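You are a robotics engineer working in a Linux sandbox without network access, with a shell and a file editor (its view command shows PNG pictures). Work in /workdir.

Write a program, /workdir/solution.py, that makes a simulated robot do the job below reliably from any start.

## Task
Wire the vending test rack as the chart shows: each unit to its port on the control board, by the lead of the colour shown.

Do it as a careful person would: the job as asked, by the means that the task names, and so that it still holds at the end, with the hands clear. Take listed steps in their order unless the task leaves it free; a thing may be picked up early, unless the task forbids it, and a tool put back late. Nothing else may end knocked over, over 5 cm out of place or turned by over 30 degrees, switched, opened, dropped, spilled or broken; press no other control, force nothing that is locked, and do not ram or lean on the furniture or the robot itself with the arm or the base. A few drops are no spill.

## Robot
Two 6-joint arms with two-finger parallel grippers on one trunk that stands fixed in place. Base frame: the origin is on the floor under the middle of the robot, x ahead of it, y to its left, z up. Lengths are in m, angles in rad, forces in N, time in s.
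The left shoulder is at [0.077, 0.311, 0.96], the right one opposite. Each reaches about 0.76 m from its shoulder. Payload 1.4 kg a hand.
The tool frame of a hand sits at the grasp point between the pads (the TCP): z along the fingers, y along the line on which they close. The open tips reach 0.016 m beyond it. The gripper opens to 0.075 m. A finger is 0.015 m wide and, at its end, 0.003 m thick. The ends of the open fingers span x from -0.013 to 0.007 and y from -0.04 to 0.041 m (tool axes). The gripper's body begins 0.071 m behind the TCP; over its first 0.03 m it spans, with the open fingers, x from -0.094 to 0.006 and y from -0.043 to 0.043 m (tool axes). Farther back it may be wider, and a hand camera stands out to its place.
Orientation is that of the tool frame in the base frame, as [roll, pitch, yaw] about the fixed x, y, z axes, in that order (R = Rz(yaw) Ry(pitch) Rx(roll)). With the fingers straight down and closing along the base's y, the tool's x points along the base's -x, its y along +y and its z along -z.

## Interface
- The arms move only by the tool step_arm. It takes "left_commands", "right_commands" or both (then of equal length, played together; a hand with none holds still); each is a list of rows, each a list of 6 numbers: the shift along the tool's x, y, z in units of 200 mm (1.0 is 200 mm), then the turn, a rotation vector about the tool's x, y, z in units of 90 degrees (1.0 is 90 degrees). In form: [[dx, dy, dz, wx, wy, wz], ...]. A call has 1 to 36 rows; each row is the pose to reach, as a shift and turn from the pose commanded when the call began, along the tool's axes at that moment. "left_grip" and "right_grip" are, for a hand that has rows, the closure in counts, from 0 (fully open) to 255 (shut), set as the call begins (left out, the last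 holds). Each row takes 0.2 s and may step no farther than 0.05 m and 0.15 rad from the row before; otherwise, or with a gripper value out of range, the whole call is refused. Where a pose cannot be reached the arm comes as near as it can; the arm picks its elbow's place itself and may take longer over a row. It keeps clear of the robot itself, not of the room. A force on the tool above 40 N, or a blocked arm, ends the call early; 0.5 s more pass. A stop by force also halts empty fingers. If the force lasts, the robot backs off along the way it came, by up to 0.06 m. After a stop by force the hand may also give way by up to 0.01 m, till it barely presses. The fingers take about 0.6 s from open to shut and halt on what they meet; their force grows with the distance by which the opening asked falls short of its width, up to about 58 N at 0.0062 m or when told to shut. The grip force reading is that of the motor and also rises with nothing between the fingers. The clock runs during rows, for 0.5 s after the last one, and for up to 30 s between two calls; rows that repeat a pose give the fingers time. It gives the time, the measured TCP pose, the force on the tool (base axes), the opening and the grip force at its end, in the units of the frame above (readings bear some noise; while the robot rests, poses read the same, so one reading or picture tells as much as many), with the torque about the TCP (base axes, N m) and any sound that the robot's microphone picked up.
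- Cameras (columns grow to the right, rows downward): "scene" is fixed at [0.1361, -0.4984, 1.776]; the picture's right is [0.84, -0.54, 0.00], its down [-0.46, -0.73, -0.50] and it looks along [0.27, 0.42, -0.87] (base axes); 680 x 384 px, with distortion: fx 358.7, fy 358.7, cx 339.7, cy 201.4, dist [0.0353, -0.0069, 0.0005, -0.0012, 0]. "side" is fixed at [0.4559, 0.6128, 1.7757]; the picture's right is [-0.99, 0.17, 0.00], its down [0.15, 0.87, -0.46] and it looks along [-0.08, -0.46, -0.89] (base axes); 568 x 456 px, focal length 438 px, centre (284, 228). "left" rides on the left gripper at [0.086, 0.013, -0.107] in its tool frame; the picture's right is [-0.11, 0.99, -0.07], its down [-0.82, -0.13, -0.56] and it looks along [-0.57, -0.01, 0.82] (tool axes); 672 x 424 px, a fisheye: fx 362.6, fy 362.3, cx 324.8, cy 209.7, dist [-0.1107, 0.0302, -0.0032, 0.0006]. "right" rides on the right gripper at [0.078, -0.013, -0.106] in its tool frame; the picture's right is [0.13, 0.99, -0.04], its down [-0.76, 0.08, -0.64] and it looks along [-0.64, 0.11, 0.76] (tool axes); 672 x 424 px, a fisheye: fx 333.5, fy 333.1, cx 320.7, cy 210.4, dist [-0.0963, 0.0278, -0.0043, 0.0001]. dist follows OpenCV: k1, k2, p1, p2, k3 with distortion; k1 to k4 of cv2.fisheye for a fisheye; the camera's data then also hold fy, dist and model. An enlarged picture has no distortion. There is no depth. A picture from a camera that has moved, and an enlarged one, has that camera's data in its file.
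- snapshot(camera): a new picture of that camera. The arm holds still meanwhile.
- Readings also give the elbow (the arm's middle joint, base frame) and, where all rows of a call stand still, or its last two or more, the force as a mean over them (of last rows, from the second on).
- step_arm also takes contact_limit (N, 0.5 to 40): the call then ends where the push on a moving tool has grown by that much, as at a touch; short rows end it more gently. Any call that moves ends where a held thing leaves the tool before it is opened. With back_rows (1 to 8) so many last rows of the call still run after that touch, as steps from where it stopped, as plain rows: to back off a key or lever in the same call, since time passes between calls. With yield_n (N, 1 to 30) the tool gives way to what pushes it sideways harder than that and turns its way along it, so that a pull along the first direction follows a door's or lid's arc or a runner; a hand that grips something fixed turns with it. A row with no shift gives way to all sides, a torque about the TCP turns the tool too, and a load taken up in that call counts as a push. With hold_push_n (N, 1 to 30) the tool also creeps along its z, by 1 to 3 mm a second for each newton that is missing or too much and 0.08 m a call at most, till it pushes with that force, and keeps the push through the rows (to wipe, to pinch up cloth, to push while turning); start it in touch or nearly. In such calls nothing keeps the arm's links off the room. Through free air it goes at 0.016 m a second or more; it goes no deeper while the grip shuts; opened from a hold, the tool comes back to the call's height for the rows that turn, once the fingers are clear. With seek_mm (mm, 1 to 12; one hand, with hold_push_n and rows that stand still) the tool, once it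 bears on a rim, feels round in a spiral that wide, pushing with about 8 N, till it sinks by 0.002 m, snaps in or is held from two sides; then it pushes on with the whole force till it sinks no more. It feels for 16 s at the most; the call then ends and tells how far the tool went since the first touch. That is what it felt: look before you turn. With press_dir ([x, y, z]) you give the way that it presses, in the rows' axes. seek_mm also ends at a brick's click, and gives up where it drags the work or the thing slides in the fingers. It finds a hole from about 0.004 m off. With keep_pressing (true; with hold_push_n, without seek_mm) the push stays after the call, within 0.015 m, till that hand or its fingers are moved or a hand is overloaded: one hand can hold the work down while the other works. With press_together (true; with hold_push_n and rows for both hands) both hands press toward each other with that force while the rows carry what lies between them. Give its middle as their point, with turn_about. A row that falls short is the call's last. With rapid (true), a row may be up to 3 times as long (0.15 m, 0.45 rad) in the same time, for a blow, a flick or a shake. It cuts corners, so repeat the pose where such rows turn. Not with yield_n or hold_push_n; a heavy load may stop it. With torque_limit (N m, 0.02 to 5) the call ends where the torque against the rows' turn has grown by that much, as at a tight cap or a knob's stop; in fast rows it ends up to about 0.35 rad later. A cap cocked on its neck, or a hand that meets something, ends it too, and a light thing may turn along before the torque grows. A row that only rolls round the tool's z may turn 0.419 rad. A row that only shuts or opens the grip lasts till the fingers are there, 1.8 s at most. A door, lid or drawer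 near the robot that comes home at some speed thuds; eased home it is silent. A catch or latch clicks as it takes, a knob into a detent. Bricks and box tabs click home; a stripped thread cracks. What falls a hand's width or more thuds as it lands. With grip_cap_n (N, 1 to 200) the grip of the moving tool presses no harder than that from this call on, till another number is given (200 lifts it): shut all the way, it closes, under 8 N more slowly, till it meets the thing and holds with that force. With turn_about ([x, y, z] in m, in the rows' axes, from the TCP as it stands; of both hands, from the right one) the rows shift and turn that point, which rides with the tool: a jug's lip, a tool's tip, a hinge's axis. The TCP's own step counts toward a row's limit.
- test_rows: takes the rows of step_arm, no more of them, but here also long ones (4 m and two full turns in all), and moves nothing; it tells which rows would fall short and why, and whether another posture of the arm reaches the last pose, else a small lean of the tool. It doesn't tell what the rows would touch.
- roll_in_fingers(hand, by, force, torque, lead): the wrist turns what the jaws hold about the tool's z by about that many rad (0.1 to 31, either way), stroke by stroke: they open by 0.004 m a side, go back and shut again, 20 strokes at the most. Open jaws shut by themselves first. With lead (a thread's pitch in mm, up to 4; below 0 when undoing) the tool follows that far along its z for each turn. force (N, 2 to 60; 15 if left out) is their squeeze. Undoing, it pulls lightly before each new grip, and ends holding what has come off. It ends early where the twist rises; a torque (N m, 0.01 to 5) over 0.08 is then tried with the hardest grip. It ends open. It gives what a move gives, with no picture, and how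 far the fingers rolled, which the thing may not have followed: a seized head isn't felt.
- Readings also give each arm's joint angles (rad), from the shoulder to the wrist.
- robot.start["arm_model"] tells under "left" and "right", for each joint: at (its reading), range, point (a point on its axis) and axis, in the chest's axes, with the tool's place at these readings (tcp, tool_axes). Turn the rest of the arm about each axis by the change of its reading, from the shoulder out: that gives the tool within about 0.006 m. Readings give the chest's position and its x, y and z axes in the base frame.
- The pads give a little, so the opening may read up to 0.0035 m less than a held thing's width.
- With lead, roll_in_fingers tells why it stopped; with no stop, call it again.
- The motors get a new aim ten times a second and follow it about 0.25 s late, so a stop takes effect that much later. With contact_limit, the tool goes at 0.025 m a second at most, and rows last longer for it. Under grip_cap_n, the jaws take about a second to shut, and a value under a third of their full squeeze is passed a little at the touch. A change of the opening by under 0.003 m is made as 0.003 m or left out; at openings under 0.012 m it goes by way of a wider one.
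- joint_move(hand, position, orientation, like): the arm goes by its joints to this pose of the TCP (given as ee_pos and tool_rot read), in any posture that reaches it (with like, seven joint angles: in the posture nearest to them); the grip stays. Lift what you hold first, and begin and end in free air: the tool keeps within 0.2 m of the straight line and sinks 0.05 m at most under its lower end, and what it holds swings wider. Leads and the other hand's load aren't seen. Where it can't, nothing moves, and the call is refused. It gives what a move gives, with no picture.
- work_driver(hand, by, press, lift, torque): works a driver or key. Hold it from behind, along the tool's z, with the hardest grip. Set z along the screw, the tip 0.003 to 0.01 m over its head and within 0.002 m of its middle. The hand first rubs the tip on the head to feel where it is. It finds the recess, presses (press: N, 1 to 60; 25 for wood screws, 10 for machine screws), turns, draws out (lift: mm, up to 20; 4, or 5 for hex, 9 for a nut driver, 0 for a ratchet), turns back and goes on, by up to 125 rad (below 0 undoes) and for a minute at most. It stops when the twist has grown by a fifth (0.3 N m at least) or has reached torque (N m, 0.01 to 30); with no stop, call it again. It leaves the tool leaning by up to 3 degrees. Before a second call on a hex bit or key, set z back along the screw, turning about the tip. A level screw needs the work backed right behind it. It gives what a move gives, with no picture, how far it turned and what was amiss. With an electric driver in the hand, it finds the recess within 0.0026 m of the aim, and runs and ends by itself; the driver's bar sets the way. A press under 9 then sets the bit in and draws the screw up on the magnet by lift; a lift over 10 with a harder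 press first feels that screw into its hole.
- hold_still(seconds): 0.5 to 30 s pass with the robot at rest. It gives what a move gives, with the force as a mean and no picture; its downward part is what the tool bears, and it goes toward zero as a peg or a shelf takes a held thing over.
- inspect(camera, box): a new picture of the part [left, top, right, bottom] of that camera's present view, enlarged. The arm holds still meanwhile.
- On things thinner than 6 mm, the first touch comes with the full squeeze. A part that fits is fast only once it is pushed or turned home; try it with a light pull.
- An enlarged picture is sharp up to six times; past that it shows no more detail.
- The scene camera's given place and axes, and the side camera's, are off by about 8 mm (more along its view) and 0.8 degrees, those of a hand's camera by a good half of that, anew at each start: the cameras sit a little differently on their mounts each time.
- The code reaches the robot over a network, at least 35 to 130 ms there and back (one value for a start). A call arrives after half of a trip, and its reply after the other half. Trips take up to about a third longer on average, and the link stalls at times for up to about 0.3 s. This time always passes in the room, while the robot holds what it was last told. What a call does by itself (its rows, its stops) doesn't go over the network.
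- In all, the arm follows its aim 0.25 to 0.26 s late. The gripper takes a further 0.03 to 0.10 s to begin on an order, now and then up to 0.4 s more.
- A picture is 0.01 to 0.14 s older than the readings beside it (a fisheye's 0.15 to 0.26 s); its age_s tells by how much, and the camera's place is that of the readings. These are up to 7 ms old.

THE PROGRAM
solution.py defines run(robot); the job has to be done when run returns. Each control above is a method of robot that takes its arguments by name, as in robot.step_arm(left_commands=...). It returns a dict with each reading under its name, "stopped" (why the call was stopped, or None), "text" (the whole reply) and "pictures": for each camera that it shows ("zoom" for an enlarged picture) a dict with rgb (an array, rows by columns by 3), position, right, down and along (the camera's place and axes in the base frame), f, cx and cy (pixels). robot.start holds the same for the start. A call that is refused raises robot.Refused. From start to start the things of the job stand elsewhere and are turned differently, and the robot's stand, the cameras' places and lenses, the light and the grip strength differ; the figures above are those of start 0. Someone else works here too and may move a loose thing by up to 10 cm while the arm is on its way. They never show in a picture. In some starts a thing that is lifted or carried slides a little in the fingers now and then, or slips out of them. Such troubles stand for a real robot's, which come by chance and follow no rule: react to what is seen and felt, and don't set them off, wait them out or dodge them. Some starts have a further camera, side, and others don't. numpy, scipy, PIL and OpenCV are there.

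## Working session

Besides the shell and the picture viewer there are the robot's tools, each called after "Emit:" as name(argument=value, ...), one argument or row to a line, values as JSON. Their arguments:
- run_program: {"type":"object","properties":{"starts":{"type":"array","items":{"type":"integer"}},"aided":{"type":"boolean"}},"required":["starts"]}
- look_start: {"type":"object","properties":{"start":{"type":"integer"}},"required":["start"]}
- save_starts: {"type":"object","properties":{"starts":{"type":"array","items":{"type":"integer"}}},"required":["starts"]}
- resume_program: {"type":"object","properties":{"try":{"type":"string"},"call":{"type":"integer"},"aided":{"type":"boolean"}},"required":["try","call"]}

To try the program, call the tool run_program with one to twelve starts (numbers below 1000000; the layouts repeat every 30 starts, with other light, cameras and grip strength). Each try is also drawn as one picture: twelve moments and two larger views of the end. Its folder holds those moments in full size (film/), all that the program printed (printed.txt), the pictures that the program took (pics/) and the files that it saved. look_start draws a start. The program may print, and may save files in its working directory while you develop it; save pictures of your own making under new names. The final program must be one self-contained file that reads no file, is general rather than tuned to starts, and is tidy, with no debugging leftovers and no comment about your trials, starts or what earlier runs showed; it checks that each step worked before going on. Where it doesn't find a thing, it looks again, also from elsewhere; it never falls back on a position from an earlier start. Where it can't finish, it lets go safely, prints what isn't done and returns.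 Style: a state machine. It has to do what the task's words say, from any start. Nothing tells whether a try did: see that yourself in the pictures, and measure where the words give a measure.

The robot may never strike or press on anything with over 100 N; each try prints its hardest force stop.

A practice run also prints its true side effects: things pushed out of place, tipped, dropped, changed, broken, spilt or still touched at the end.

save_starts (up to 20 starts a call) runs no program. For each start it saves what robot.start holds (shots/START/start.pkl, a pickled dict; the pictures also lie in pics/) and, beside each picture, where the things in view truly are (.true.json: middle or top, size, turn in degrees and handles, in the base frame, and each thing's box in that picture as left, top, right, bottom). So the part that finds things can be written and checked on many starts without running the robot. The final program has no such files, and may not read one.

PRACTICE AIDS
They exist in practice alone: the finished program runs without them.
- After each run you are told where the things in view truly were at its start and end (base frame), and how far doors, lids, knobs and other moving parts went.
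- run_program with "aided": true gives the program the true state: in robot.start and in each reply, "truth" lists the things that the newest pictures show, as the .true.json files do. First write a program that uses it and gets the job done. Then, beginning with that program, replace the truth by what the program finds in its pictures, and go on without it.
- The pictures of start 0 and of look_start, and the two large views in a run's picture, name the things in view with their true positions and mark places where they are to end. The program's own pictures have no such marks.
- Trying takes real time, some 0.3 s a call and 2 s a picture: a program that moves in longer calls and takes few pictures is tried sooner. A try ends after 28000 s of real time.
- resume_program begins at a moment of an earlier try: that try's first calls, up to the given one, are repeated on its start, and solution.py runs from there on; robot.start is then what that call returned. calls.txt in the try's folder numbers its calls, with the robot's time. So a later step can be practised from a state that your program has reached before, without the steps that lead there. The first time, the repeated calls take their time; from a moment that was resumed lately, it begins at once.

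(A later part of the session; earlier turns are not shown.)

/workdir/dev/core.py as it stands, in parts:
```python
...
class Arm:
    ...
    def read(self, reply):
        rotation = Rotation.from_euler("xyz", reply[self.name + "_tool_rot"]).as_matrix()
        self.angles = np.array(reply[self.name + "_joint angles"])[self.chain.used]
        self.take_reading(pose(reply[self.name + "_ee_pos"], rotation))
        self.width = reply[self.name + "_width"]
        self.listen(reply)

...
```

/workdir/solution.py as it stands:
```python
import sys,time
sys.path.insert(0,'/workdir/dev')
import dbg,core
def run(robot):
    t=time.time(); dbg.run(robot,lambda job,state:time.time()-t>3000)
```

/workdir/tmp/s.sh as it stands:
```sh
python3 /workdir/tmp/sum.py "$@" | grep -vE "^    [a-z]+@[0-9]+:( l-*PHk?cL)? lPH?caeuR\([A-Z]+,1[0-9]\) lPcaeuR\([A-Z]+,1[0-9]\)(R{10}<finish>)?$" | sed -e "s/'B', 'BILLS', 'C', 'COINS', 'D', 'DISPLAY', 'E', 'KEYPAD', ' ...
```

```bash
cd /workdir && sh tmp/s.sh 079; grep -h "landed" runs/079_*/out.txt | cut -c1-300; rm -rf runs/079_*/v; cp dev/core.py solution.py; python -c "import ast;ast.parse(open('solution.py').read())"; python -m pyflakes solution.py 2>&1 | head
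```

```text
079_start1 [767] t=914 rt=1734 
    yellow@192: l--PHckL lPcaeuR(B,14) lPcaeubaeuR(CO,14)
    white@328: l~Ds l-PHFFT lDFs lPHckckckL lPcaeuR(C,16) lPcaeuR(DI,12)
    red@623: l~<sweep> lPHcaeuR(D,14) lPcaeuR(MO,12)RRRRRRRRRR<finish>
    OK 10
079_start82 [586] t=688 rt=1276 
    yellow@189: l--PHckckckL lPcaeuR(B,14) lPcaeuR(CO,20)
    white@321: l-PHckL lPcaeuR(C,14) lPcaeuR(DI,14)
    red@435: l-----Ds lPHcaeuR(D,12) lPcaeuR(MO,14)RRRRRRRRRR<finish>
    OK 10
079_start112 [569] t=680 rt=1241 
    yellow@188: l--PHckckL lPcaeuR(B,12) lPcabaeuR(CO,16)
    white@327: l-PHckL lPcaeuR(C,16) lPcaeuR(DI,12)
    OK 10
079_start382 [547] t=604 rt=1156 
    yellow@194: l--PHckckL lPcaeuR(B,16) lPcaeuR(CO,14)
    white@315: l-PHckL lPcaeuR(C,16) lPcaeuR(DI,12)
    OK 10
      landed (([-60.3 255.2   8. ] rpy[ 0.8 -0.1 26.9], 0.97), ([ 34.8 335.8   7.4] rpy[ -2.4  -0.2 -76. ], 0.54)) TRUE ([-71.1 315.4  33. ] rpy[ 0. -2. 15.], [-55.2 254.8   7. ] rpy[ 0.  0. 27.])
      landed (([ -76.1 -244.3   12.5] rpy[-1.9 21.8 30. ], 0.83), ([  -0.9 -268.4    8.1] rpy[ 0.3  0.3 14.5], 0.45)) TRUE ([ -75.6 -244.8   12. ] rpy[ -0. -22.  45.], [ -71.7 -245.9   35. ] rpy[  0.  -2. 169.])
      landed (([ -76.7 -279.7   11.8] rpy[-5.2 18.3 32.3], 0.93), ([ 327.4 -593.5    8.3] rpy[ -2.8  18.8 -40.4], 0.53)) TRUE ([ -72.7 -245.9   35. ] rpy[  0.  -2. 169.], [ -76.9 -281.7   12. ] rpy[  0. -19.  40.])
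      landed (([-52.1 300.6   8.6] rpy[ 0.2 -0.2 57.2], 0.95), ([103.9 368.6   8.2] rpy[  4.4   1.7 -57.6], 0.46)) TRUE ([-67.7 315.3  36. ] rpy[ 0. -1. 15.], [-49.8 300.2   7. ] rpy[ 0.  0. 58.])
      landed (([-96.2 273.6   8.9] rpy[-0.1  0.3 49.8], 0.93), ([ 68.9 355.    9.1] rpy[ 89.8   1.2 -62.2], 0.53)) TRUE ([-69.5 312.2  31. ] rpy[ 0.  0. 15.], [-93.4 270.9   7. ] rpy[ 0.  0. 51.])
      landed (([ -77.9 -331.1    9.3] rpy[  2.5  -1.  -26.7], 0.85), ([ -34.7 -248.8    8.2] rpy[-0.5 -1.5 -9.2], 0.46)) TRUE ([ -70.3 -245.6   37. ] rpy[ -0.  -2. -15.], [ -75.8 -332.     7. ] rpy[  0.   0. -27.])
      landed (([-65.  280.2   8.8] rpy[-0.3  0.2 45.7], 0.91), ([ 75.2 334.3   7.3] rpy[  3.2   0.4 -78.2], 0.61)) TRUE ([-69.6 314.2  35. ] rpy[-0. -1. 16.], [-63.7 278.4   7. ] rpy[ 0.  0. 47.])
      landed (([-85.3 276.3   7.6] rpy[-0.6  0.8 56.2], 0.95), ([ 65.6 331.9   7.5] rpy[  0.5  -0.5 -77.9], 0.63)) TRUE ([-68.6 313.2  34. ] rpy[-0. -1. 14.], [-83.6 275.4   7. ] rpy[ 0.  0. 58.])
      landed (([ -71.  -300.7    8.7] rpy[  0.2  -1.4 -14. ], 0.93), ([ -23.7 -251.     8.1] rpy[ -0.1  -1.8 -11.3], 0.51)) TRUE ([ -71.3 -245.7   36. ] rpy[  0.  -1. -14.], [ -70.4 -301.7    8. ] rpy[  0.   0. -14.])
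      landed (([-77.2 314.5   8.4] rpy[-0.1  0.3 75.2], 0.88), ([ 90.2 359.7   7.6] rpy[  2.    0.7 -66.4], 0.49)) TRUE ([-76.5 312.8   7. ] rpy[ 0.  0. 77.], [-70.5 312.1  34. ] rpy[-0. -1. 14.])
      landed (([-75.3 283.4   8.1] rpy[ 0.1  0.1 61.8], 1.00), ([ 85.4 359.6   7.6] rpy[  1.4   0.7 -70.9], 0.49)) TRUE ([-71.6 313.1  33. ] rpy[ 0. -1. 15.], [-74.9 281.8   7. ] rpy[ 0.  0. 63.])
      landed (([ -70.9 -300.7   10.8] rpy[  0.4  -0.3 -14.1], 0.86), ([ -24.1 -257.     6.7] rpy[ -1.3  -4.8 158.4], 0.46)) TRUE ([ -70.4 -244.6   34. ] rpy[  0.  -2. -14.], [ -68.3 -302.6    7. ] rpy[  0.   0. -14.])
python3.13: No module named pyflakes
```

Emit:
run_program(
  starts=[385,386,387,388,389,390,391,392,393,394,395,396],
)

```text
start 385: the program ran to its end; ended at 641 s after 595 calls; force stops 0; side effects: none; picture: runs/080_start385/film.png
truly, at the start (base frame, m): yellow lead middle [0.44, 0.402, 0.752]; yellow plug middle [0.544, 0.431, 0.756], turned -93.0 degrees; yellow plug middle [0.54, 0.361, 0.756], turned -93.0 degrees; blue lead middle [0.338, 0.12, 0.752]; blue plug middle [0.418, 0.159, 0.756], turned -88.0 degrees; blue plug middle [0.421, 0.089, 0.756], turned -88.0 degrees; green lead middle [0.335, -0.043, 0.752]; green plug middle [0.42, -0.016, 0.756], turned -96.0 degrees; green plug middle [0.413, -0.085, 0.756], turned -96.0 degrees; white lead middle [0.592, -0.217, 0.774]; white plug middle [0.667, -0.25, 0.757], turned -109.0 degrees; white plug middle [0.643, -0.315, 0.756], turned -110.0 degrees; red lead middle [0.568, -0.452, 0.752]; red plug middle [0.688, -0.454, 0.756], turned -108.0 degrees; red plug middle [0.666, -0.521, 0.756], turned -108.0 degrees
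truly, at the end (base frame, m): yellow lead middle [0.376, 0.173, 0.772]; yellow plug middle [0.461, 0.274, 0.794], turned -88.0 degrees; yellow plug middle [0.465, 0.074, 0.794], turned -90.0 degrees; blue lead middle [0.383, 0.148, 0.784]; blue plug middle [0.463, 0.185, 0.794], turned -89.0 degrees; blue plug middle [0.464, 0.115, 0.794], turned -89.0 degrees; green lead middle [0.387, -0.085, 0.784]; green plug middle [0.467, -0.049, 0.794], turned -89.0 degrees; green plug middle [0.468, -0.119, 0.794], turned -89.0 degrees; white lead middle [0.378, -0.078, 0.772]; white plug middle [0.464, 0.033, 0.794], turned -87.0 degrees; white plug middle [0.469, -0.2, 0.794], turned 86.0 degrees; red lead middle [0.375, -0.141, 0.773]; red plug middle [0.465, -0.008, 0.794], turned -88.0 degrees; red plug middle [0.47, -0.272, 0.794], turned -89.0 degrees

start 386: the program ran to its end; ended at 654 s after 579 calls; force stops 0; side effects: none; picture: runs/080_start386/film.png
truly, at the start (base frame, m): yellow lead middle [0.626, 0.194, 0.74]; yellow plug middle [0.713, 0.258, 0.745], turned -73.0 degrees; yellow plug middle [0.734, 0.191, 0.745], turned -73.0 degrees; blue lead middle [0.354, 0.032, 0.74]; blue plug middle [0.427, 0.081, 0.745], turned -80.0 degrees; blue plug middle [0.44, 0.012, 0.745], turned -80.0 degrees; green lead middle [0.334, -0.171, 0.74]; green plug middle [0.412, -0.128, 0.745], turned -85.0 degrees; green plug middle [0.418, -0.198, 0.745], turned -85.0 degrees; white lead middle [0.553, -0.396, 0.74]; white plug middle [0.672, -0.394, 0.745], turned -118.0 degrees; white plug middle [0.639, -0.456, 0.745], turned -118.0 degrees; red lead middle [0.587, -0.488, 0.74]; red plug middle [0.712, -0.485, 0.745], turned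 -112.0 degrees; red plug middle [0.685, -0.55, 0.745], turned -112.0 degrees
truly, at the end (base frame, m): yellow lead middle [0.405, 0.132, 0.758]; yellow plug middle [0.493, 0.223, 0.782], turned -91.0 degrees; yellow plug middle [0.484, 0.023, 0.782], turned -94.0 degrees; blue lead middle [0.407, 0.101, 0.772]; blue plug middle [0.489, 0.133, 0.782], turned -92.0 degrees; blue plug middle [0.486, 0.064, 0.782], turned -92.0 degrees; green lead middle [0.397, -0.132, 0.772]; green plug middle [0.479, -0.1, 0.782], turned -93.0 degrees; green plug middle [0.477, -0.17, 0.782], turned -92.0 degrees; white lead middle [0.388, -0.136, 0.759]; white plug middle [0.481, -0.019, 0.782], turned -91.0 degrees; white plug middle [0.471, -0.251, 0.782], turned -93.0 degrees; red lead middle [0.382, -0.192, 0.761]; red plug middle [0.479, -0.06, 0.782], turned -92.0 degrees; red plug middle [0.468, -0.323, 0.782], turned -92.0 degrees

start 387: the program ran to its end; ended at 659 s after 645 calls; force stops 0; side effects: none; picture: runs/080_start387/film.png
truly, at the start (base frame, m): yellow lead middle [0.605, 0.262, 0.751]; yellow plug middle [0.708, 0.295, 0.756], turned -91.0 degrees; yellow plug middle [0.707, 0.225, 0.756], turned -91.0 degrees; blue lead middle [0.366, -0.018, 0.752]; blue plug middle [0.454, -0.018, 0.756], turned -113.0 degrees; blue plug middle [0.426, -0.082, 0.756], turned -113.0 degrees; green lead middle [0.34, -0.228, 0.752]; green plug middle [0.429, -0.231, 0.756], turned -115.0 degrees; green plug middle [0.399, -0.294, 0.756], turned -115.0 degrees; white lead middle [0.396, -0.446, 0.751]; white plug middle [0.506, -0.473, 0.756], turned -122.0 degrees; white plug middle [0.469, -0.533, 0.756], turned -122.0 degrees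; red lead middle [0.491, -0.583, 0.751]; red plug middle [0.607, -0.549, 0.756], turned -90.0 degrees; red plug middle [0.606, -0.619, 0.756], turned -90.0 degrees
truly, at the end (base frame, m): yellow lead middle [0.41, 0.063, 0.771]; yellow plug middle [0.498, 0.161, 0.793], turned -90.0 degrees; yellow plug middle [0.495, -0.039, 0.793], turned -93.0 degrees; blue lead middle [0.416, 0.038, 0.783]; blue plug middle [0.497, 0.072, 0.793], turned -91.0 degrees; blue plug middle [0.496, 0.002, 0.793], turned -91.0 degrees; green lead middle [0.412, -0.195, 0.783]; green plug middle [0.494, -0.162, 0.793], turned -91.0 degrees; green plug middle [0.491, -0.232, 0.793], turned -91.0 degrees; white lead middle [0.402, -0.195, 0.77]; white plug middle [0.493, -0.081, 0.793], turned -90.0 degrees; white plug middle [0.49, -0.313, 0.793], turned -92.0 degrees; red lead middle [0.398, -0.252, 0.772]; red plug middle [0.492, -0.122, 0.793], turned -90.0 degrees; red plug middle [0.489, -0.385, 0.794], turned -91.0 degrees

start 388: the program ran to its end; ended at 676 s after 629 calls; force stops 0; side effects: none; picture: runs/080_start388/film.png
truly, at the start (base frame, m): yellow lead middle [0.633, 0.381, 0.737]; yellow plug middle [0.716, 0.45, 0.741], turned -69.0 degrees; yellow plug middle [0.741, 0.384, 0.741], turned -69.0 degrees; blue lead middle [0.331, 0.204, 0.737]; blue plug middle [0.415, 0.232, 0.741], turned -95.0 degrees; blue plug middle [0.409, 0.162, 0.741], turned -95.0 degrees; green lead middle [0.331, 0.024, 0.737]; green plug middle [0.404, 0.074, 0.741], turned -79.0 degrees; green plug middle [0.417, 0.005, 0.741], turned -79.0 degrees; white lead middle [0.55, -0.329, 0.738]; white plug middle [0.643, -0.262, 0.741], turned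 -71.0 degrees; white plug middle [0.662, -0.329, 0.741], turned -72.0 degrees; red lead middle [0.582, -0.411, 0.738]; red plug middle [0.701, -0.407, 0.741], turned -101.0 degrees; red plug middle [0.686, -0.474, 0.741], turned -106.0 degrees; vending test rack middle [0.516, 0.098, 0.797], turned -92.0 degrees
truly, at the end (base frame, m): yellow lead middle [0.373, 0.271, 0.757]; yellow plug middle [0.463, 0.366, 0.779], turned -91.0 degrees; yellow plug middle [0.457, 0.166, 0.779], turned -93.0 degrees; blue lead middle [0.378, 0.244, 0.769]; blue plug middle [0.46, 0.277, 0.779], turned -92.0 degrees; blue plug middle [0.457, 0.206, 0.779], turned -92.0 degrees; green lead middle [0.371, 0.01, 0.77]; green plug middle [0.453, 0.043, 0.779], turned -92.0 degrees; green plug middle [0.45, -0.027, 0.779], turned -92.0 degrees; white lead middle [0.362, 0.011, 0.754]; white plug middle [0.454, 0.124, 0.779], turned -91.0 degrees; white plug middle [0.446, -0.108, 0.779], turned -93.0 degrees; red lead middle [0.38, -0.046, 0.768]; red plug middle [0.452, 0.083, 0.779], turned 89.0 degrees; red plug middle [0.444, -0.18, 0.779], turned 88.0 degrees

start 389: the program ran to its end; ended at 756 s after 629 calls; force stops 0; side effects: none; picture: runs/080_start389/film.png
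truly, at the start (base frame, m): yellow lead middle [0.655, 0.146, 0.739]; yellow plug middle [0.72, 0.233, 0.743], turned -55.0 degrees; yellow plug middle [0.759, 0.175, 0.743], turned -55.0 degrees; blue lead middle [0.406, 0.049, 0.739]; blue plug middle [0.486, 0.087, 0.743], turned -88.0 degrees; blue plug middle [0.488, 0.017, 0.743], turned -88.0 degrees; green lead middle [0.387, -0.231, 0.739]; green plug middle [0.463, -0.185, 0.743], turned -82.0 degrees; green plug middle [0.473, -0.255, 0.743], turned -82.0 degrees; white lead middle [0.639, -0.412, 0.739]; white plug middle [0.74, -0.345, 0.743], turned -98.0 degrees; white plug middle [0.73, -0.415, 0.743], turned -99.0 degrees; red lead middle [0.661, -0.611, 0.738]; red plug middle [0.744, -0.524, 0.743], turned -60.0 degrees; red plug middle [0.778, -0.585, 0.743], turned -60.0 degrees; vending test rack middle [0.583, -0.08, 0.799], turned -89.0 degrees
truly, at the end (base frame, m): yellow lead middle [0.437, 0.083, 0.757]; yellow plug middle [0.522, 0.186, 0.781], turned -87.0 degrees; yellow plug middle [0.524, -0.014, 0.781], turned -90.0 degrees; blue lead middle [0.443, 0.061, 0.771]; blue plug middle [0.523, 0.097, 0.781], turned -90.0 degrees; blue plug middle [0.524, 0.027, 0.781], turned -89.0 degrees; green lead middle [0.444, -0.172, 0.771]; green plug middle [0.525, -0.137, 0.781], turned -90.0 degrees; green plug middle [0.525, -0.207, 0.781], turned -90.0 degrees; white lead middle [0.441, -0.185, 0.759]; white plug middle [0.523, -0.055, 0.781], turned -89.0 degrees; white plug middle [0.524, -0.288, 0.781], turned -90.0 degrees; red lead middle [0.432, -0.228, 0.758]; red plug middle [0.523, -0.097, 0.781], turned -89.0 degrees; red plug middle [0.524, -0.36, 0.781], turned -90.0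 degrees

start 390: the program ran to its end; ended at 614 s after 558 calls; force stops 0; side effects: none; picture: runs/080_start390/film.png
truly, at the start (base frame, m): yellow lead middle [0.387, 0.415, 0.74]; yellow plug middle [0.453, 0.5, 0.744], turned -57.0 degrees; yellow plug middle [0.491, 0.442, 0.744], turned -57.0 degrees; blue lead middle [0.314, 0.175, 0.74]; blue plug middle [0.396, 0.21, 0.744], turned -90.0 degrees; blue plug middle [0.395, 0.14, 0.744], turned -90.0 degrees; green lead middle [0.325, -0.036, 0.74]; green plug middle [0.404, 0.004, 0.744], turned -86.0 degrees; green plug middle [0.409, -0.066, 0.744], turned -86.0 degrees; white lead middle [0.61, -0.132, 0.74]; white plug middle [0.723, -0.141, 0.744], turned -113.0 degrees; white plug middle [0.696, -0.205, 0.744], turned -113.0 degrees; red lead middle [0.594, -0.445, 0.737]; red plug middle [0.688, -0.37, 0.744], turned -68.0 degrees; red plug middle [0.715, -0.435, 0.744], turned -68.0 degrees
truly, at the end (base frame, m): yellow lead middle [0.343, 0.234, 0.759]; yellow plug middle [0.424, 0.339, 0.782], turned -85.0 degrees; yellow plug middle [0.435, 0.139, 0.782], turned -88.0 degrees; blue lead middle [0.351, 0.21, 0.772]; blue plug middle [0.429, 0.249, 0.782], turned -87.0 degrees; blue plug middle [0.433, 0.18, 0.782], turned -87.0 degrees; green lead middle [0.363, -0.023, 0.771]; green plug middle [0.442, 0.016, 0.782], turned -87.0 degrees; green plug middle [0.445, -0.054, 0.782], turned -87.0 degrees; white lead middle [0.353, -0.014, 0.76]; white plug middle [0.436, 0.098, 0.782], turned -86.0 degrees; white plug middle [0.446, -0.135, 0.782], turned -87.0 degrees; red lead middle [0.353, -0.079, 0.758]; red plug middle [0.438, 0.057, 0.782], turned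 -86.0 degrees; red plug middle [0.451, -0.207, 0.782], turned -87.0 degrees

start 391: the program ran to its end; ended at 817 s after 648 calls; force stops 0; side effects: none; picture: runs/080_start391/film.png
truly, at the start (base frame, m): yellow lead middle [0.605, 0.386, 0.741]; yellow plug middle [0.684, 0.422, 0.745], turned -64.0 degrees; yellow plug middle [0.714, 0.359, 0.745], turned -64.0 degrees; blue lead middle [0.413, 0.141, 0.741]; blue plug middle [0.488, 0.188, 0.745], turned -82.0 degrees; blue plug middle [0.498, 0.118, 0.745], turned -82.0 degrees; green lead middle [0.427, -0.077, 0.741]; green plug middle [0.505, -0.036, 0.745], turned -85.0 degrees; green plug middle [0.511, -0.105, 0.745], turned -85.0 degrees; white lead middle [0.681, -0.253, 0.741]; white plug middle [0.785, -0.208, 0.745], turned -85.0 degrees; white plug middle [0.791, -0.278, 0.745], turned -85.0 degrees; red lead middle [0.76, -0.512, 0.731]; red plug middle [0.835, -0.422, 0.745], turned -55.0 degrees; red plug middle [0.876, -0.479, 0.745], turned -55.0 degrees
truly, at the end (base frame, m): yellow lead middle [0.465, 0.224, 0.767]; yellow plug middle [0.544, 0.312, 0.783], turned -86.0 degrees; yellow plug middle [0.55, 0.112, 0.783], turned -89.0 degrees; blue lead middle [0.469, 0.187, 0.767]; blue plug middle [0.547, 0.223, 0.783], turned -89.0 degrees; blue plug middle [0.549, 0.153, 0.783], turned -89.0 degrees; green lead middle [0.474, -0.048, 0.773]; green plug middle [0.554, -0.011, 0.783], turned -89.0 degrees; green plug middle [0.556, -0.081, 0.783], turned -89.0 degrees; white lead middle [0.465, -0.044, 0.76]; white plug middle [0.55, 0.071, 0.783], turned -87.0 degrees; white plug middle [0.557, -0.162, 0.783], turned -88.0 degrees; red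 lead middle [0.463, -0.105, 0.76]; red plug middle [0.55, 0.029, 0.783], turned -87.0 degrees; red plug middle [0.559, -0.234, 0.783], turned -88.0 degrees

start 392: the program ran to its end; ended at 675 s after 623 calls; force stops 0; side effects: none; picture: runs/080_start392/film.png
truly, at the start (base frame, m): yellow lead middle [0.661, 0.443, 0.744]; yellow plug middle [0.769, 0.444, 0.748], turned -108.0 degrees; yellow plug middle [0.748, 0.378, 0.748], turned -108.0 degrees; blue lead middle [0.363, 0.169, 0.744]; blue plug middle [0.449, 0.193, 0.748], turned -98.0 degrees; blue plug middle [0.439, 0.124, 0.748], turned -98.0 degrees; green lead middle [0.344, -0.091, 0.744]; green plug middle [0.427, -0.059, 0.748], turned -92.0 degrees; green plug middle [0.424, -0.129, 0.748], turned -92.0 degrees; white lead middle [0.462, -0.336, 0.745]; white plug middle [0.574, -0.296, 0.748], turned -81.0 degrees; white plug middle [0.561, -0.344, 0.749], turned -73.0 degrees; red lead middle [0.504, -0.411, 0.746]; red plug middle [0.621, -0.417, 0.748], turned -106.0 degrees; red plug middle [0.61, -0.465, 0.748], turned -106.0 degrees
truly, at the end (base frame, m): yellow lead middle [0.417, 0.23, 0.763]; yellow plug middle [0.51, 0.325, 0.786], turned -91.0 degrees; yellow plug middle [0.498, 0.125, 0.786], turned -95.0 degrees; blue lead middle [0.422, 0.206, 0.776]; blue plug middle [0.504, 0.235, 0.786], turned -94.0 degrees; blue plug middle [0.5, 0.166, 0.786], turned -94.0 degrees; green lead middle [0.407, -0.027, 0.772]; green plug middle [0.489, 0.002, 0.786], turned -94.0 degrees; green plug middle [0.484, -0.068, 0.786], turned -94.0 degrees; white lead middle [0.397, -0.026, 0.762]; white plug middle [0.493, 0.084, 0.786], turned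 -93.0 degrees; white plug middle [0.477, -0.148, 0.786], turned -95.0 degrees; red lead middle [0.389, -0.082, 0.772]; red plug middle [0.472, -0.22, 0.786], turned 85.0 degrees; red plug middle [0.49, 0.043, 0.786], turned 86.0 degrees

start 393: the program ran to its end; ended at 757 s after 646 calls; force stops 0; side effects: none; picture: runs/080_start393/film.png
truly, at the start (base frame, m): yellow lead middle [0.667, 0.417, 0.749]; yellow plug middle [0.774, 0.426, 0.753], turned -104.0 degrees; yellow plug middle [0.758, 0.358, 0.753], turned -104.0 degrees; blue lead middle [0.354, 0.133, 0.749]; blue plug middle [0.436, 0.166, 0.753], turned -92.0 degrees; blue plug middle [0.434, 0.096, 0.753], turned -91.0 degrees; green lead middle [0.341, 0.009, 0.749]; green plug middle [0.427, 0.03, 0.753], turned -100.0 degrees; green plug middle [0.415, -0.039, 0.753], turned -100.0 degrees; white lead middle [0.505, -0.281, 0.749]; white plug middle [0.616, -0.257, 0.753], turned -96.0 degrees; white plug middle [0.609, -0.327, 0.753], turned -96.0 degrees; red lead middle [0.574, -0.451, 0.749]; red plug middle [0.69, -0.418, 0.753], turned -91.0 degrees; red plug middle [0.689, -0.488, 0.753], turned -91.0 degrees
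truly, at the end (base frame, m): yellow lead middle [0.407, 0.248, 0.768]; yellow plug middle [0.499, 0.341, 0.791], turned -91.0 degrees; yellow plug middle [0.488, 0.142, 0.791], turned -95.0 degrees; blue lead middle [0.412, 0.221, 0.781]; blue plug middle [0.494, 0.252, 0.791], turned -93.0 degrees; blue plug middle [0.49, 0.182, 0.791], turned -93.0 degrees; green lead middle [0.398, -0.012, 0.781]; green plug middle [0.48, 0.018, 0.791], turned -93.0 degrees; green plug middle [0.476, -0.051, 0.791], turned -93.0 degrees; white lead middle [0.392, -0.003, 0.765]; white plug middle [0.484, 0.1, 0.791], turned -93.0 degrees; white plug middle [0.47, -0.132, 0.791], turned -95.0 degrees; red lead middle [0.381, -0.067, 0.768]; red plug middle [0.481, 0.059, 0.791], turned -93.0 degrees; red plug middle [0.466, -0.204, 0.791], turned -93.0 degrees

start 394: the program ran to its end; ended at 639 s after 581 calls; force stops 0; side effects: none; picture: runs/080_start394/film.png
truly, at the start (base frame, m): yellow lead middle [0.644, 0.364, 0.747]; yellow plug middle [0.734, 0.343, 0.752], turned -105.0 degrees; yellow plug middle [0.716, 0.276, 0.752], turned -105.0 degrees; blue lead middle [0.382, 0.082, 0.748]; blue plug middle [0.47, 0.088, 0.752], turned -109.0 degrees; blue plug middle [0.447, 0.022, 0.752], turned -109.0 degrees; green lead middle [0.373, -0.069, 0.748]; green plug middle [0.461, -0.063, 0.752], turned -109.0 degrees; green plug middle [0.438, -0.129, 0.752], turned -109.0 degrees; white lead middle [0.582, -0.348, 0.747]; white plug middle [0.677, -0.286, 0.752], turned -75.0 degrees; white plug middle [0.695, -0.354, 0.752], turned -75.0 degrees; red lead middle [0.581, -0.497, 0.747]; red plug middle [0.697, -0.465, 0.752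], turned -92.0 degrees; red plug middle [0.695, -0.535, 0.752], turned -92.0 degrees
truly, at the end (base frame, m): yellow lead middle [0.438, 0.21, 0.778]; yellow plug middle [0.51, 0.103, 0.789], turned -97.0 degrees; yellow plug middle [0.531, 0.302, 0.789], turned 85.0 degrees; blue lead middle [0.438, 0.186, 0.779]; blue plug middle [0.522, 0.213, 0.789], turned -96.0 degrees; blue plug middle [0.515, 0.143, 0.789], turned -96.0 degrees; green lead middle [0.414, -0.046, 0.78]; green plug middle [0.498, -0.019, 0.789], turned -96.0 degrees; green plug middle [0.491, -0.089, 0.789], turned -96.0 degrees; white lead middle [0.404, -0.044, 0.766]; white plug middle [0.505, 0.062, 0.789], turned -95.0 degrees; white plug middle [0.48, -0.169, 0.789], turned -97.0 degrees; red lead middle [0.395, -0.1, 0.767]; red plug middle [0.5, 0.021, 0.79], turned -95.0 degrees; red plug middle [0.472, -0.241, 0.79], turned -96.0 degrees

start 395: the program ran to its end; ended at 590 s after 535 calls; force stops 0; side effects: none; picture: runs/080_start395/film.png
truly, at the start (base frame, m): yellow lead middle [0.573, 0.326, 0.734]; yellow plug middle [0.666, 0.343, 0.738], turned -83.0 degrees; yellow plug middle [0.674, 0.274, 0.738], turned -83.0 degrees; blue lead middle [0.302, 0.04, 0.734]; blue plug middle [0.374, 0.091, 0.738], turned -79.0 degrees; blue plug middle [0.388, 0.022, 0.738], turned -79.0 degrees; green lead middle [0.293, -0.108, 0.734]; green plug middle [0.381, -0.098, 0.738], turned -107.0 degrees; green plug middle [0.36, -0.165, 0.738], turned -107.0 degrees; white lead middle [0.393, -0.358, 0.734]; white plug middle [0.507, -0.355, 0.738], turned -107.0 degrees; white plug middle [0.487, -0.422, 0.738], turned -107.0 degrees;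 red lead middle [0.479, -0.534, 0.732]; red plug middle [0.577, -0.464, 0.738], turned -71.0 degrees; red plug middle [0.6, -0.53, 0.738], turned -71.0 degrees; vending test rack middle [0.506, -0.007, 0.793], turned -96.0 degrees
truly, at the end (base frame, m): yellow lead middle [0.378, 0.184, 0.759]; yellow plug middle [0.473, 0.264, 0.776], turned -94.0 degrees; yellow plug middle [0.452, 0.066, 0.776], turned -98.0 degrees; blue lead middle [0.382, 0.151, 0.759]; blue plug middle [0.464, 0.176, 0.776], turned -97.0 degrees; blue plug middle [0.456, 0.106, 0.776], turned -97.0 degrees; green lead middle [0.355, -0.083, 0.765]; green plug middle [0.439, -0.057, 0.776], turned -97.0 degrees; green plug middle [0.431, -0.127, 0.776], turned -96.0 degrees; white lead middle [0.345, -0.081, 0.752]; white plug middle [0.446, 0.024, 0.776], turned -95.0 degrees; white plug middle [0.42, -0.207, 0.776], turned -97.0 degrees; red lead middle [0.336, -0.137, 0.753]; red plug middle [0.441, -0.016, 0.776], turned -95.0 degrees; red plug middle [0.413, -0.279, 0.776], turned -96.0 degrees

start 396: the program ran to its end; ended at 901 s after 823 calls; force stops 0; side effects: none; picture: runs/080_start396/film.png
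truly, at the start (base frame, m): yellow lead middle [0.66, 0.441, 0.741]; yellow plug middle [0.768, 0.442, 0.746], turned -109.0 degrees; yellow plug middle [0.745, 0.375, 0.746], turned -109.0 degrees; blue lead middle [0.393, 0.116, 0.742]; blue plug middle [0.471, 0.156, 0.746], turned -86.0 degrees; blue plug middle [0.476, 0.087, 0.746], turned -86.0 degrees; green lead middle [0.388, -0.105, 0.742]; green plug middle [0.472, -0.077, 0.746], turned -94.0 degrees; green plug middle [0.467, -0.147, 0.746], turned -94.0 degrees; white lead middle [0.563, -0.254, 0.741]; white plug middle [0.677, -0.256, 0.746], turned -109.0 degrees; white plug middle [0.653, -0.323, 0.746], turned -109.0 degrees; red lead middle [0.577, -0.366, 0.741]; red plug middle [0.693, -0.399, 0.746], turned -123.0 degrees; red plug middle [0.656, -0.458, 0.746], turned -123.0 degrees; vending test rack middle [0.579, 0.03, 0.802], turned -91.0 degrees
truly, at the end (base frame, m): yellow lead middle [0.433, 0.196, 0.761]; yellow plug middle [0.52, 0.296, 0.783], turned -88.0 degrees; yellow plug middle [0.52, 0.096, 0.784], turned -92.0 degrees; blue lead middle [0.44, 0.171, 0.773]; blue plug middle [0.52, 0.206, 0.783], turned -90.0 degrees; blue plug middle [0.521, 0.136, 0.783], turned -89.0 degrees; green lead middle [0.44, -0.063, 0.773]; green plug middle [0.521, -0.027, 0.783], turned -91.0 degrees; green plug middle [0.52, -0.097, 0.783], turned -90.0 degrees; white lead middle [0.44, -0.065, 0.768]; white plug middle [0.519, -0.178, 0.783], turned 155.0 degrees; white plug middle [0.518, 0.054, 0.783], turned -87.0 degrees; red lead middle [0.426, -0.109, 0.771]; red plug middle [0.519, 0.013, 0.784], turned -89.0 degrees; red plug middle [0.519, -0.251, 0.784], turned -90.0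 degrees
```

```bash
cd /workdir; cp solution.py dev/fallback_080.py; for d in runs/080_*; do echo "$d printed: [$(cat $d/printed.txt)] snaps: $(grep -c -i snap $d/calls.txt) thuds: $(grep -c -i thud $d/calls.txt)"; done; ls runs/080_start394 runs/080_start394/film; head -5 runs/080_start394/calls.txt | cut -c1-250; du -sh runs; sed -n 1,40p dev/p2_rack.py
```

```text
runs/080_start385 printed: [] snaps: 0 thuds: 0
runs/080_start386 printed: [] snaps: 0 thuds: 0
runs/080_start387 printed: [] snaps: 0 thuds: 0
runs/080_start388 printed: [] snaps: 0 thuds: 0
runs/080_start389 printed: [] snaps: 0 thuds: 0
runs/080_start390 printed: [] snaps: 0 thuds: 0
runs/080_start391 printed: [] snaps: 0 thuds: 0
runs/080_start392 printed: [] snaps: 0 thuds: 0
runs/080_start393 printed: [] snaps: 0 thuds: 0
runs/080_start394 printed: [] snaps: 0 thuds: 0
runs/080_start395 printed: [] snaps: 0 thuds: 0
runs/080_start396 printed: [] snaps: 0 thuds: 0
runs/080_start394:
calls.txt
film
film.png
pics
printed.txt
solution.py

runs/080_start394/film:
00_0s.png
01_25s.png
02_67s.png
03_91s.png
04_116s.png
05_147s.png
06_207s.png
07_259s.png
08_320s.png
09_401s.png
10_553s.png
11_639s.png
1 1.6 s step_arm
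2 4.4 s step_arm
3 4.5 s inspect
4 6.3 s step_arm
5 6.4 s inspect
2.7G	runs
# ---------------------------------------------------------------------------------------------- the rack

SOCKETS = {"COINS": 0.268, "KEYPAD": 0.178, "A": 0.108, "B": 0.067, "C": 0.026, "D": -0.015, "E": -0.056,
           "BILLS": -0.126, "DISPLAY": -0.207, "MOTOR": -0.279}
ROUND_SOCKETS = ("C", "D", "DISPLAY", "MOTOR")
SOCKET_HEIGHT = 0.045
FOOT_Y, FOOT_FRICTION, SLIDING_FORCE = 0.28, 0.6, 14
REAR_TOPS = {"left": (0.088, 0.245, 0.124), "right": (0.088, -0.145, 0.110)}
FRONT_TOPS = {"left": (0, 0.24, 0.104), "right": (0, -0.1, 0.092)}
PLATE = np.array([0.0150, 0.0135])
RACK_PARTS = np.array([[[-0.003, -0.315, 0], [0.098, 0.315, 0.012]], [[0, 0.225, 0], [0.088, 0.310, 0.124]],
                       [[-0.007, 0.232, 0.082], [0, 0.302, 0.118]], [[0, 0.138, 0], [0.088, 0.217, 0.084]],
                       [[0, -0.080, 0], [0.088, 0.131, 0.082]], [[0.02, -0.070, 0], [0.08, 0.210, 0.097]],
                       [[0, -0.164, 0], [0.088, -0.088, 0.110]], [[-0.007, -0.160, 0.083], [0, -0.092, 0.103]],
                       [[0, -0.240, 0], [0.088, -0.172, 0.106]], [[0, -0.307, 0], [0.088, -0.250, 0.083]],
                       [[0.024, -0.299, 0], [0.064, -0.259, 0.098]]])


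def rims(rectangles):
    """Points on the rims of rectangles (middle and half size, in y and z), with the outward direction at each."""
    points, outward = [], []
    for (middle, half), axis, sign in itertools.product(rectangles, (0, 1), (-1, 1)):
        for along in np.linspace(-0.8, 0.8, 9):
            points.append(np.r_[0, middle + np.roll([sign, along], axis) * half])
            outward.append(np.r_[0, np.roll([sign, 0], axis)])
    return np.array(points), np.array(outward, float)


PLATE_POINTS, PLATE_OUTWARD = rims([((y, SOCKET_HEIGHT), PLATE) for y in SOCKETS.values()])


def paleness(view):
    return view.rgb[..., :2].min(-1)


def fit_rims(view, points, darkward, face, reach, tilt_spread):
    """Fits the rims on a flat face to the picture from a near guess. Gives its pose and the matched points."""
    pale = paleness(view)
    guess, swell, matched = face, 0.0, np.zeros(len(points), bool)
    for span in (reach, reach / 2, reach / 4, 0, 0):
```

View /workdir/runs/080_start394/film.png

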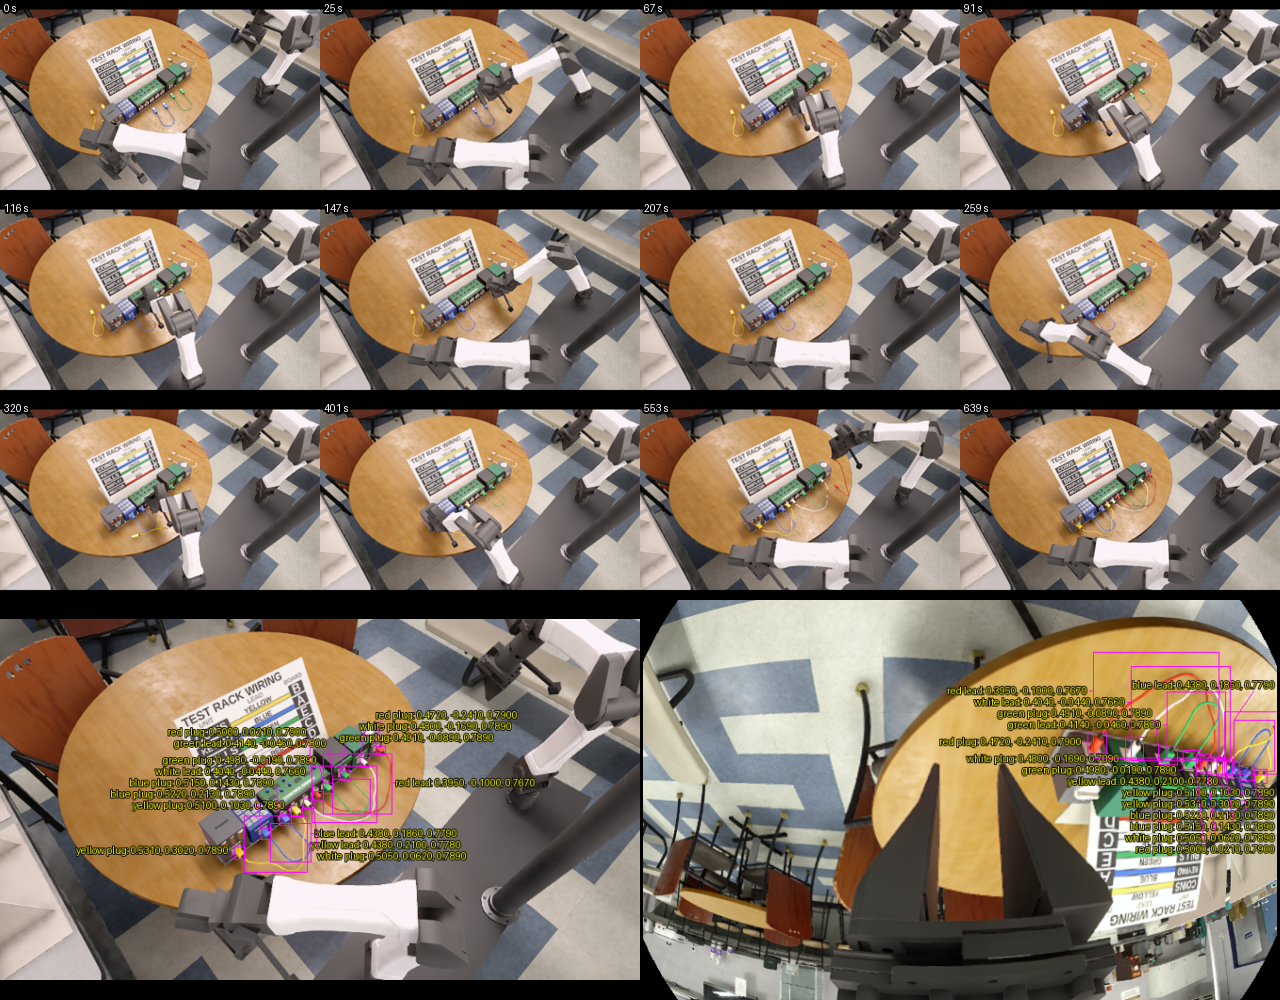

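```bash
cd /workdir && cat > tmp/seat.py <<'E'
import numpy as np,sys
# order: COINS B KEYPAD A E BILLS C DISPLAY D MOTOR (mm)
Y=np.array([268,67,178,108,-56,-126,26,-207,-15,-279.]);X=np.array([0]*6+[-2.]*4)
for line in sys.stdin:
    n,*v=line.split();P=np.array(v,float).reshape(10,2);M=np.c_[X,Y]
    a,b=M-M.mean(0),P-P.mean(0);t=np.arctan2((a[:,0]*b[:,1]-a[:,1]*b[:,0]).sum(),(a*b).sum())
    R=np.array([[np.cos(t),-np.sin(t)],[np.sin(t),np.cos(t)]]);r=b@R-a
    print(n,'depth',np.round(r[:,0],1),'max side %.1f'%abs(r[:,1]).max())
E
python tmp/seat.py <<'E'
385 461 274 465 74 463 185 464 115 467 -49 468 -119 464 33 469 -200 465 -8 470 -272
386 493 223 484 23 489 133 486 64 479 -100 477 -170 481 -19 471 -251 479 -60 468 -323
387 498 161 495 -39 497 72 496 2 494 -162 491 -232 493 -81 490 -313 492 -122 489 -385
388 463 366 457 166 460 277 457 206 453 43 450 -27 454 124 446 -108 452 83 444 -180
389 522 186 524 -14 523 97 524 27 525 -137 525 -207 523 -55 524 -288 523 -97 524 -360
390 424 339 435 139 429 249 433 180 442 16 445 -54 436 98 446 -135 438 57 451 -207
391 544 312 550 112 547 223 549 153 554 -11 556 -81 550 71 557 -162 550 29 559 -234
392 510 325 498 125 504 235 500 166 489 2 484 -68 493 84 477 -148 490 43 472 -220
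393 499 341 488 142 494 252 490 182 480 18 476 -51 484 100 470 -132 481 59 466 -204
394 531 302 510 103 522 213 515 143 498 -19 491 -89 505 62 480 -169 500 21 472 -241
395 473 264 452 66 464 176 456 106 439 -57 431 -127 446 24 420 -207 441 -16 413 -279
396 520 296 520 96 520 206 521 136 521 -27 520 -97 518 54 519 -178 519 13 519 -251
E
ls runs/080_start394/pics | tail -44 | tr '\n' ' '; cat tmp/mp.py
```

```text
385 depth [-0.   0.   0.2 -0.2 -0.4 -0.8  0.2  0.6  0.4  0.1] max side 0.9
386 depth [ 0.2 -0.5 -0.  -0.2 -0.3  0.6  0.3 -0.1 -0.  -0.1] max side 0.7
387 depth [-0.  -0.3  0.2  0.2  0.4 -1.6  0.3  0.5 -0.1  0.5] max side 0.7
388 depth [ 0.1  0.4 -0.1 -0.9  0.2 -0.6  0.7 -0.1 -0.   0.2] max side 0.6
389 depth [-0.6  0.  -0.2  0.3  0.1 -0.4  0.7  0.1  0.4 -0.4] max side 0.8
390 depth [-0.7 -0.  -0.3  0.1  0.6 -0.   0.8 -1.2  0.7  0. ] max side 0.6
391 depth [-0.  -0.2  0.2  0.1 -0.  -0.2  0.5  0.3 -0.8  0.1] max side 0.7
392 depth [-0.5  0.8 -0.5  0.1 -0.  -0.4  0.5 -0.1  0.3 -0.3] max side 0.6
393 depth [-0.2  0.3 -0.1 -0.  -0.6 -0.6  0.7  0.1  0.1  0.2] max side 0.9
394 depth [-0.4 -0.6 -0.1  0.2  0.2  0.5  0.7 -0.1  0.  -0.6] max side 0.7
395 depth [-0.3  0.   0.2 -0.3  0.3 -0.2  0.6 -0.5 -0.1  0.2] max side 1.0
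396 depth [-0.  -0.4 -0.2  0.7  0.4 -0.7 -0.5  0.2  0.5  0. ] max side 0.6
595_zoom.json 595_zoom.png 596_zoom.json 596_zoom.png 598_zoom.json 598_zoom.png 599_zoom.json 599_zoom.png 601_zoom.json 601_zoom.png 603_zoom.json 603_zoom.png 605_zoom.json 605_zoom.png 606_zoom.json 606_zoom.png 608_zoom.json 608_zoom.png 609_zoom.json 609_zoom.png 611_zoom.json 611_zoom.png 612_zoom.json 612_zoom.png 614_zoom.json 614_zoom.png 615_zoom.json 615_zoom.png 618_zoom.json 618_zoom.png 619_zoom.json 619_zoom.png 621_zoom.json 621_zoom.png 622_zoom.json 622_zoom.png 624_zoom.json 624_zoom.png 625_zoom.json 625_zoom.png 627_zoom.json 627_zoom.png 628_zoom.json 628_zoom.png import sys,glob;sys.path.insert(0,'/workdir/dev')
from harness import *
d=sys.argv[1];lo,hi=map(int,sys.argv[2].split('-'));sz=int(sys.argv[3]) if len(sys.argv)>3 else 200
calls=[l.split() for l in open(f'/workdir/runs/{d}/calls.txt')]
ins=[(int(c[0]),c[1]) for c in calls if c[-1]=='inspect']
fs=sorted(glob.glob(f'/workdir/runs/{d}/pics/*_zoom.png'),key=lambda f:int(f.split('/')[-1].split('_')[0]))
sel=[(c,f) for c,f in zip(ins,fs) if lo<=c[0]<=hi]
ims=[cv2.resize(cv2.imread(f)[::-1,::-1,::-1],(sz,sz),interpolation=cv2.INTER_AREA) for c,f in sel]
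montage(ims,1800//sz,'/workdir/tmp/m.png',labels=[f'{c[0]} {c[1]}' for c,f in sel]);print(len(sel))
```

```bash
cd /workdir && python tmp/mp.py 080_start387 150-300 200 && sed -n 150,300p runs/080_start387/calls.txt | awk '{printf "%s:%s%s ", $1,$2,substr($4,1,1)}'
```

```text
56
150:151.2s 151:151.3i 152:152.6s 153:153.6s 154:153.7i 155:154.8s 156:154.9i 157:156.1s 158:156.1i 159:157.3s 160:157.3i 161:158.5s 162:158.5i 163:159.7s 164:159.8i 165:161.1s 166:162.3s 167:163.5s 168:163.5i 169:164.9s 170:165.0i 171:166.3s 172:167.3s 173:167.3i 174:168.5s 175:168.6i 176:169.7s 177:169.8i 178:171.2s 179:172.3s 180:173.5s 181:173.6i 182:174.9s 183:175.0i 184:176.3s 185:177.3s 186:178.7s 187:179.9s 188:181.3s 189:183.0s 190:185.2s 191:185.2i 192:187.0s 193:187.1i 194:189.7s 195:189.8i 196:191.1s 197:191.1i 198:192.4s 199:193.8s 200:195.2s 201:196.8s 202:196.8i 203:197.1i 204:198.5s 205:198.6i 206:199.7s 207:199.8i 208:200.9s 209:201.0i 210:202.6s 211:203.8s 212:205.0s 213:205.1i 214:206.6s 215:207.8s 216:209.1s 217:210.2s 218:211.5s 219:212.9s 220:214.3s 221:215.9s 222:216.0i 223:216.2i 224:219.9s 225:222.5s 226:222.6i 227:224.3s 228:224.4i 229:227.1s 230:227.2i 231:228.4s 232:228.5i 233:229.8s 234:231.2s 235:232.6s 236:234.4s 237:234.4i 238:234.6i 239:236.0s 240:236.1i 241:237.2s 242:237.3i 243:238.4s 244:238.5i 245:239.6s 246:239.7i 247:241.1s 248:242.2s 249:243.4s 250:243.5i 251:244.8s 252:246.0s 253:247.2s 254:248.7s 255:249.9s 256:251.1s 257:252.5s 258:253.9s 259:255.5s 260:255.6i 261:255.8i 262:258.2s 263:258.3i 264:260.1s 265:260.1i 266:263.4s 267:263.4i 268:264.7s 269:264.8i 270:266.1s 271:267.5s 272:268.9s 273:271.5s 274:271.6i 275:271.8i 276:273.2s 277:273.3i 278:274.4s 279:274.5i 280:275.6s 281:275.7i 282:276.8s 283:276.9i 284:278.0s 285:278.1i 286:279.2s 287:279.3i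 288:280.4s 289:280.5i 290:281.6s 291:281.7i 292:282.8s 293:282.9i 294:284.0s 295:284.1i 296:285.5s 297:286.7s 298:287.9s 299:288.0i 300:289.3s 
```

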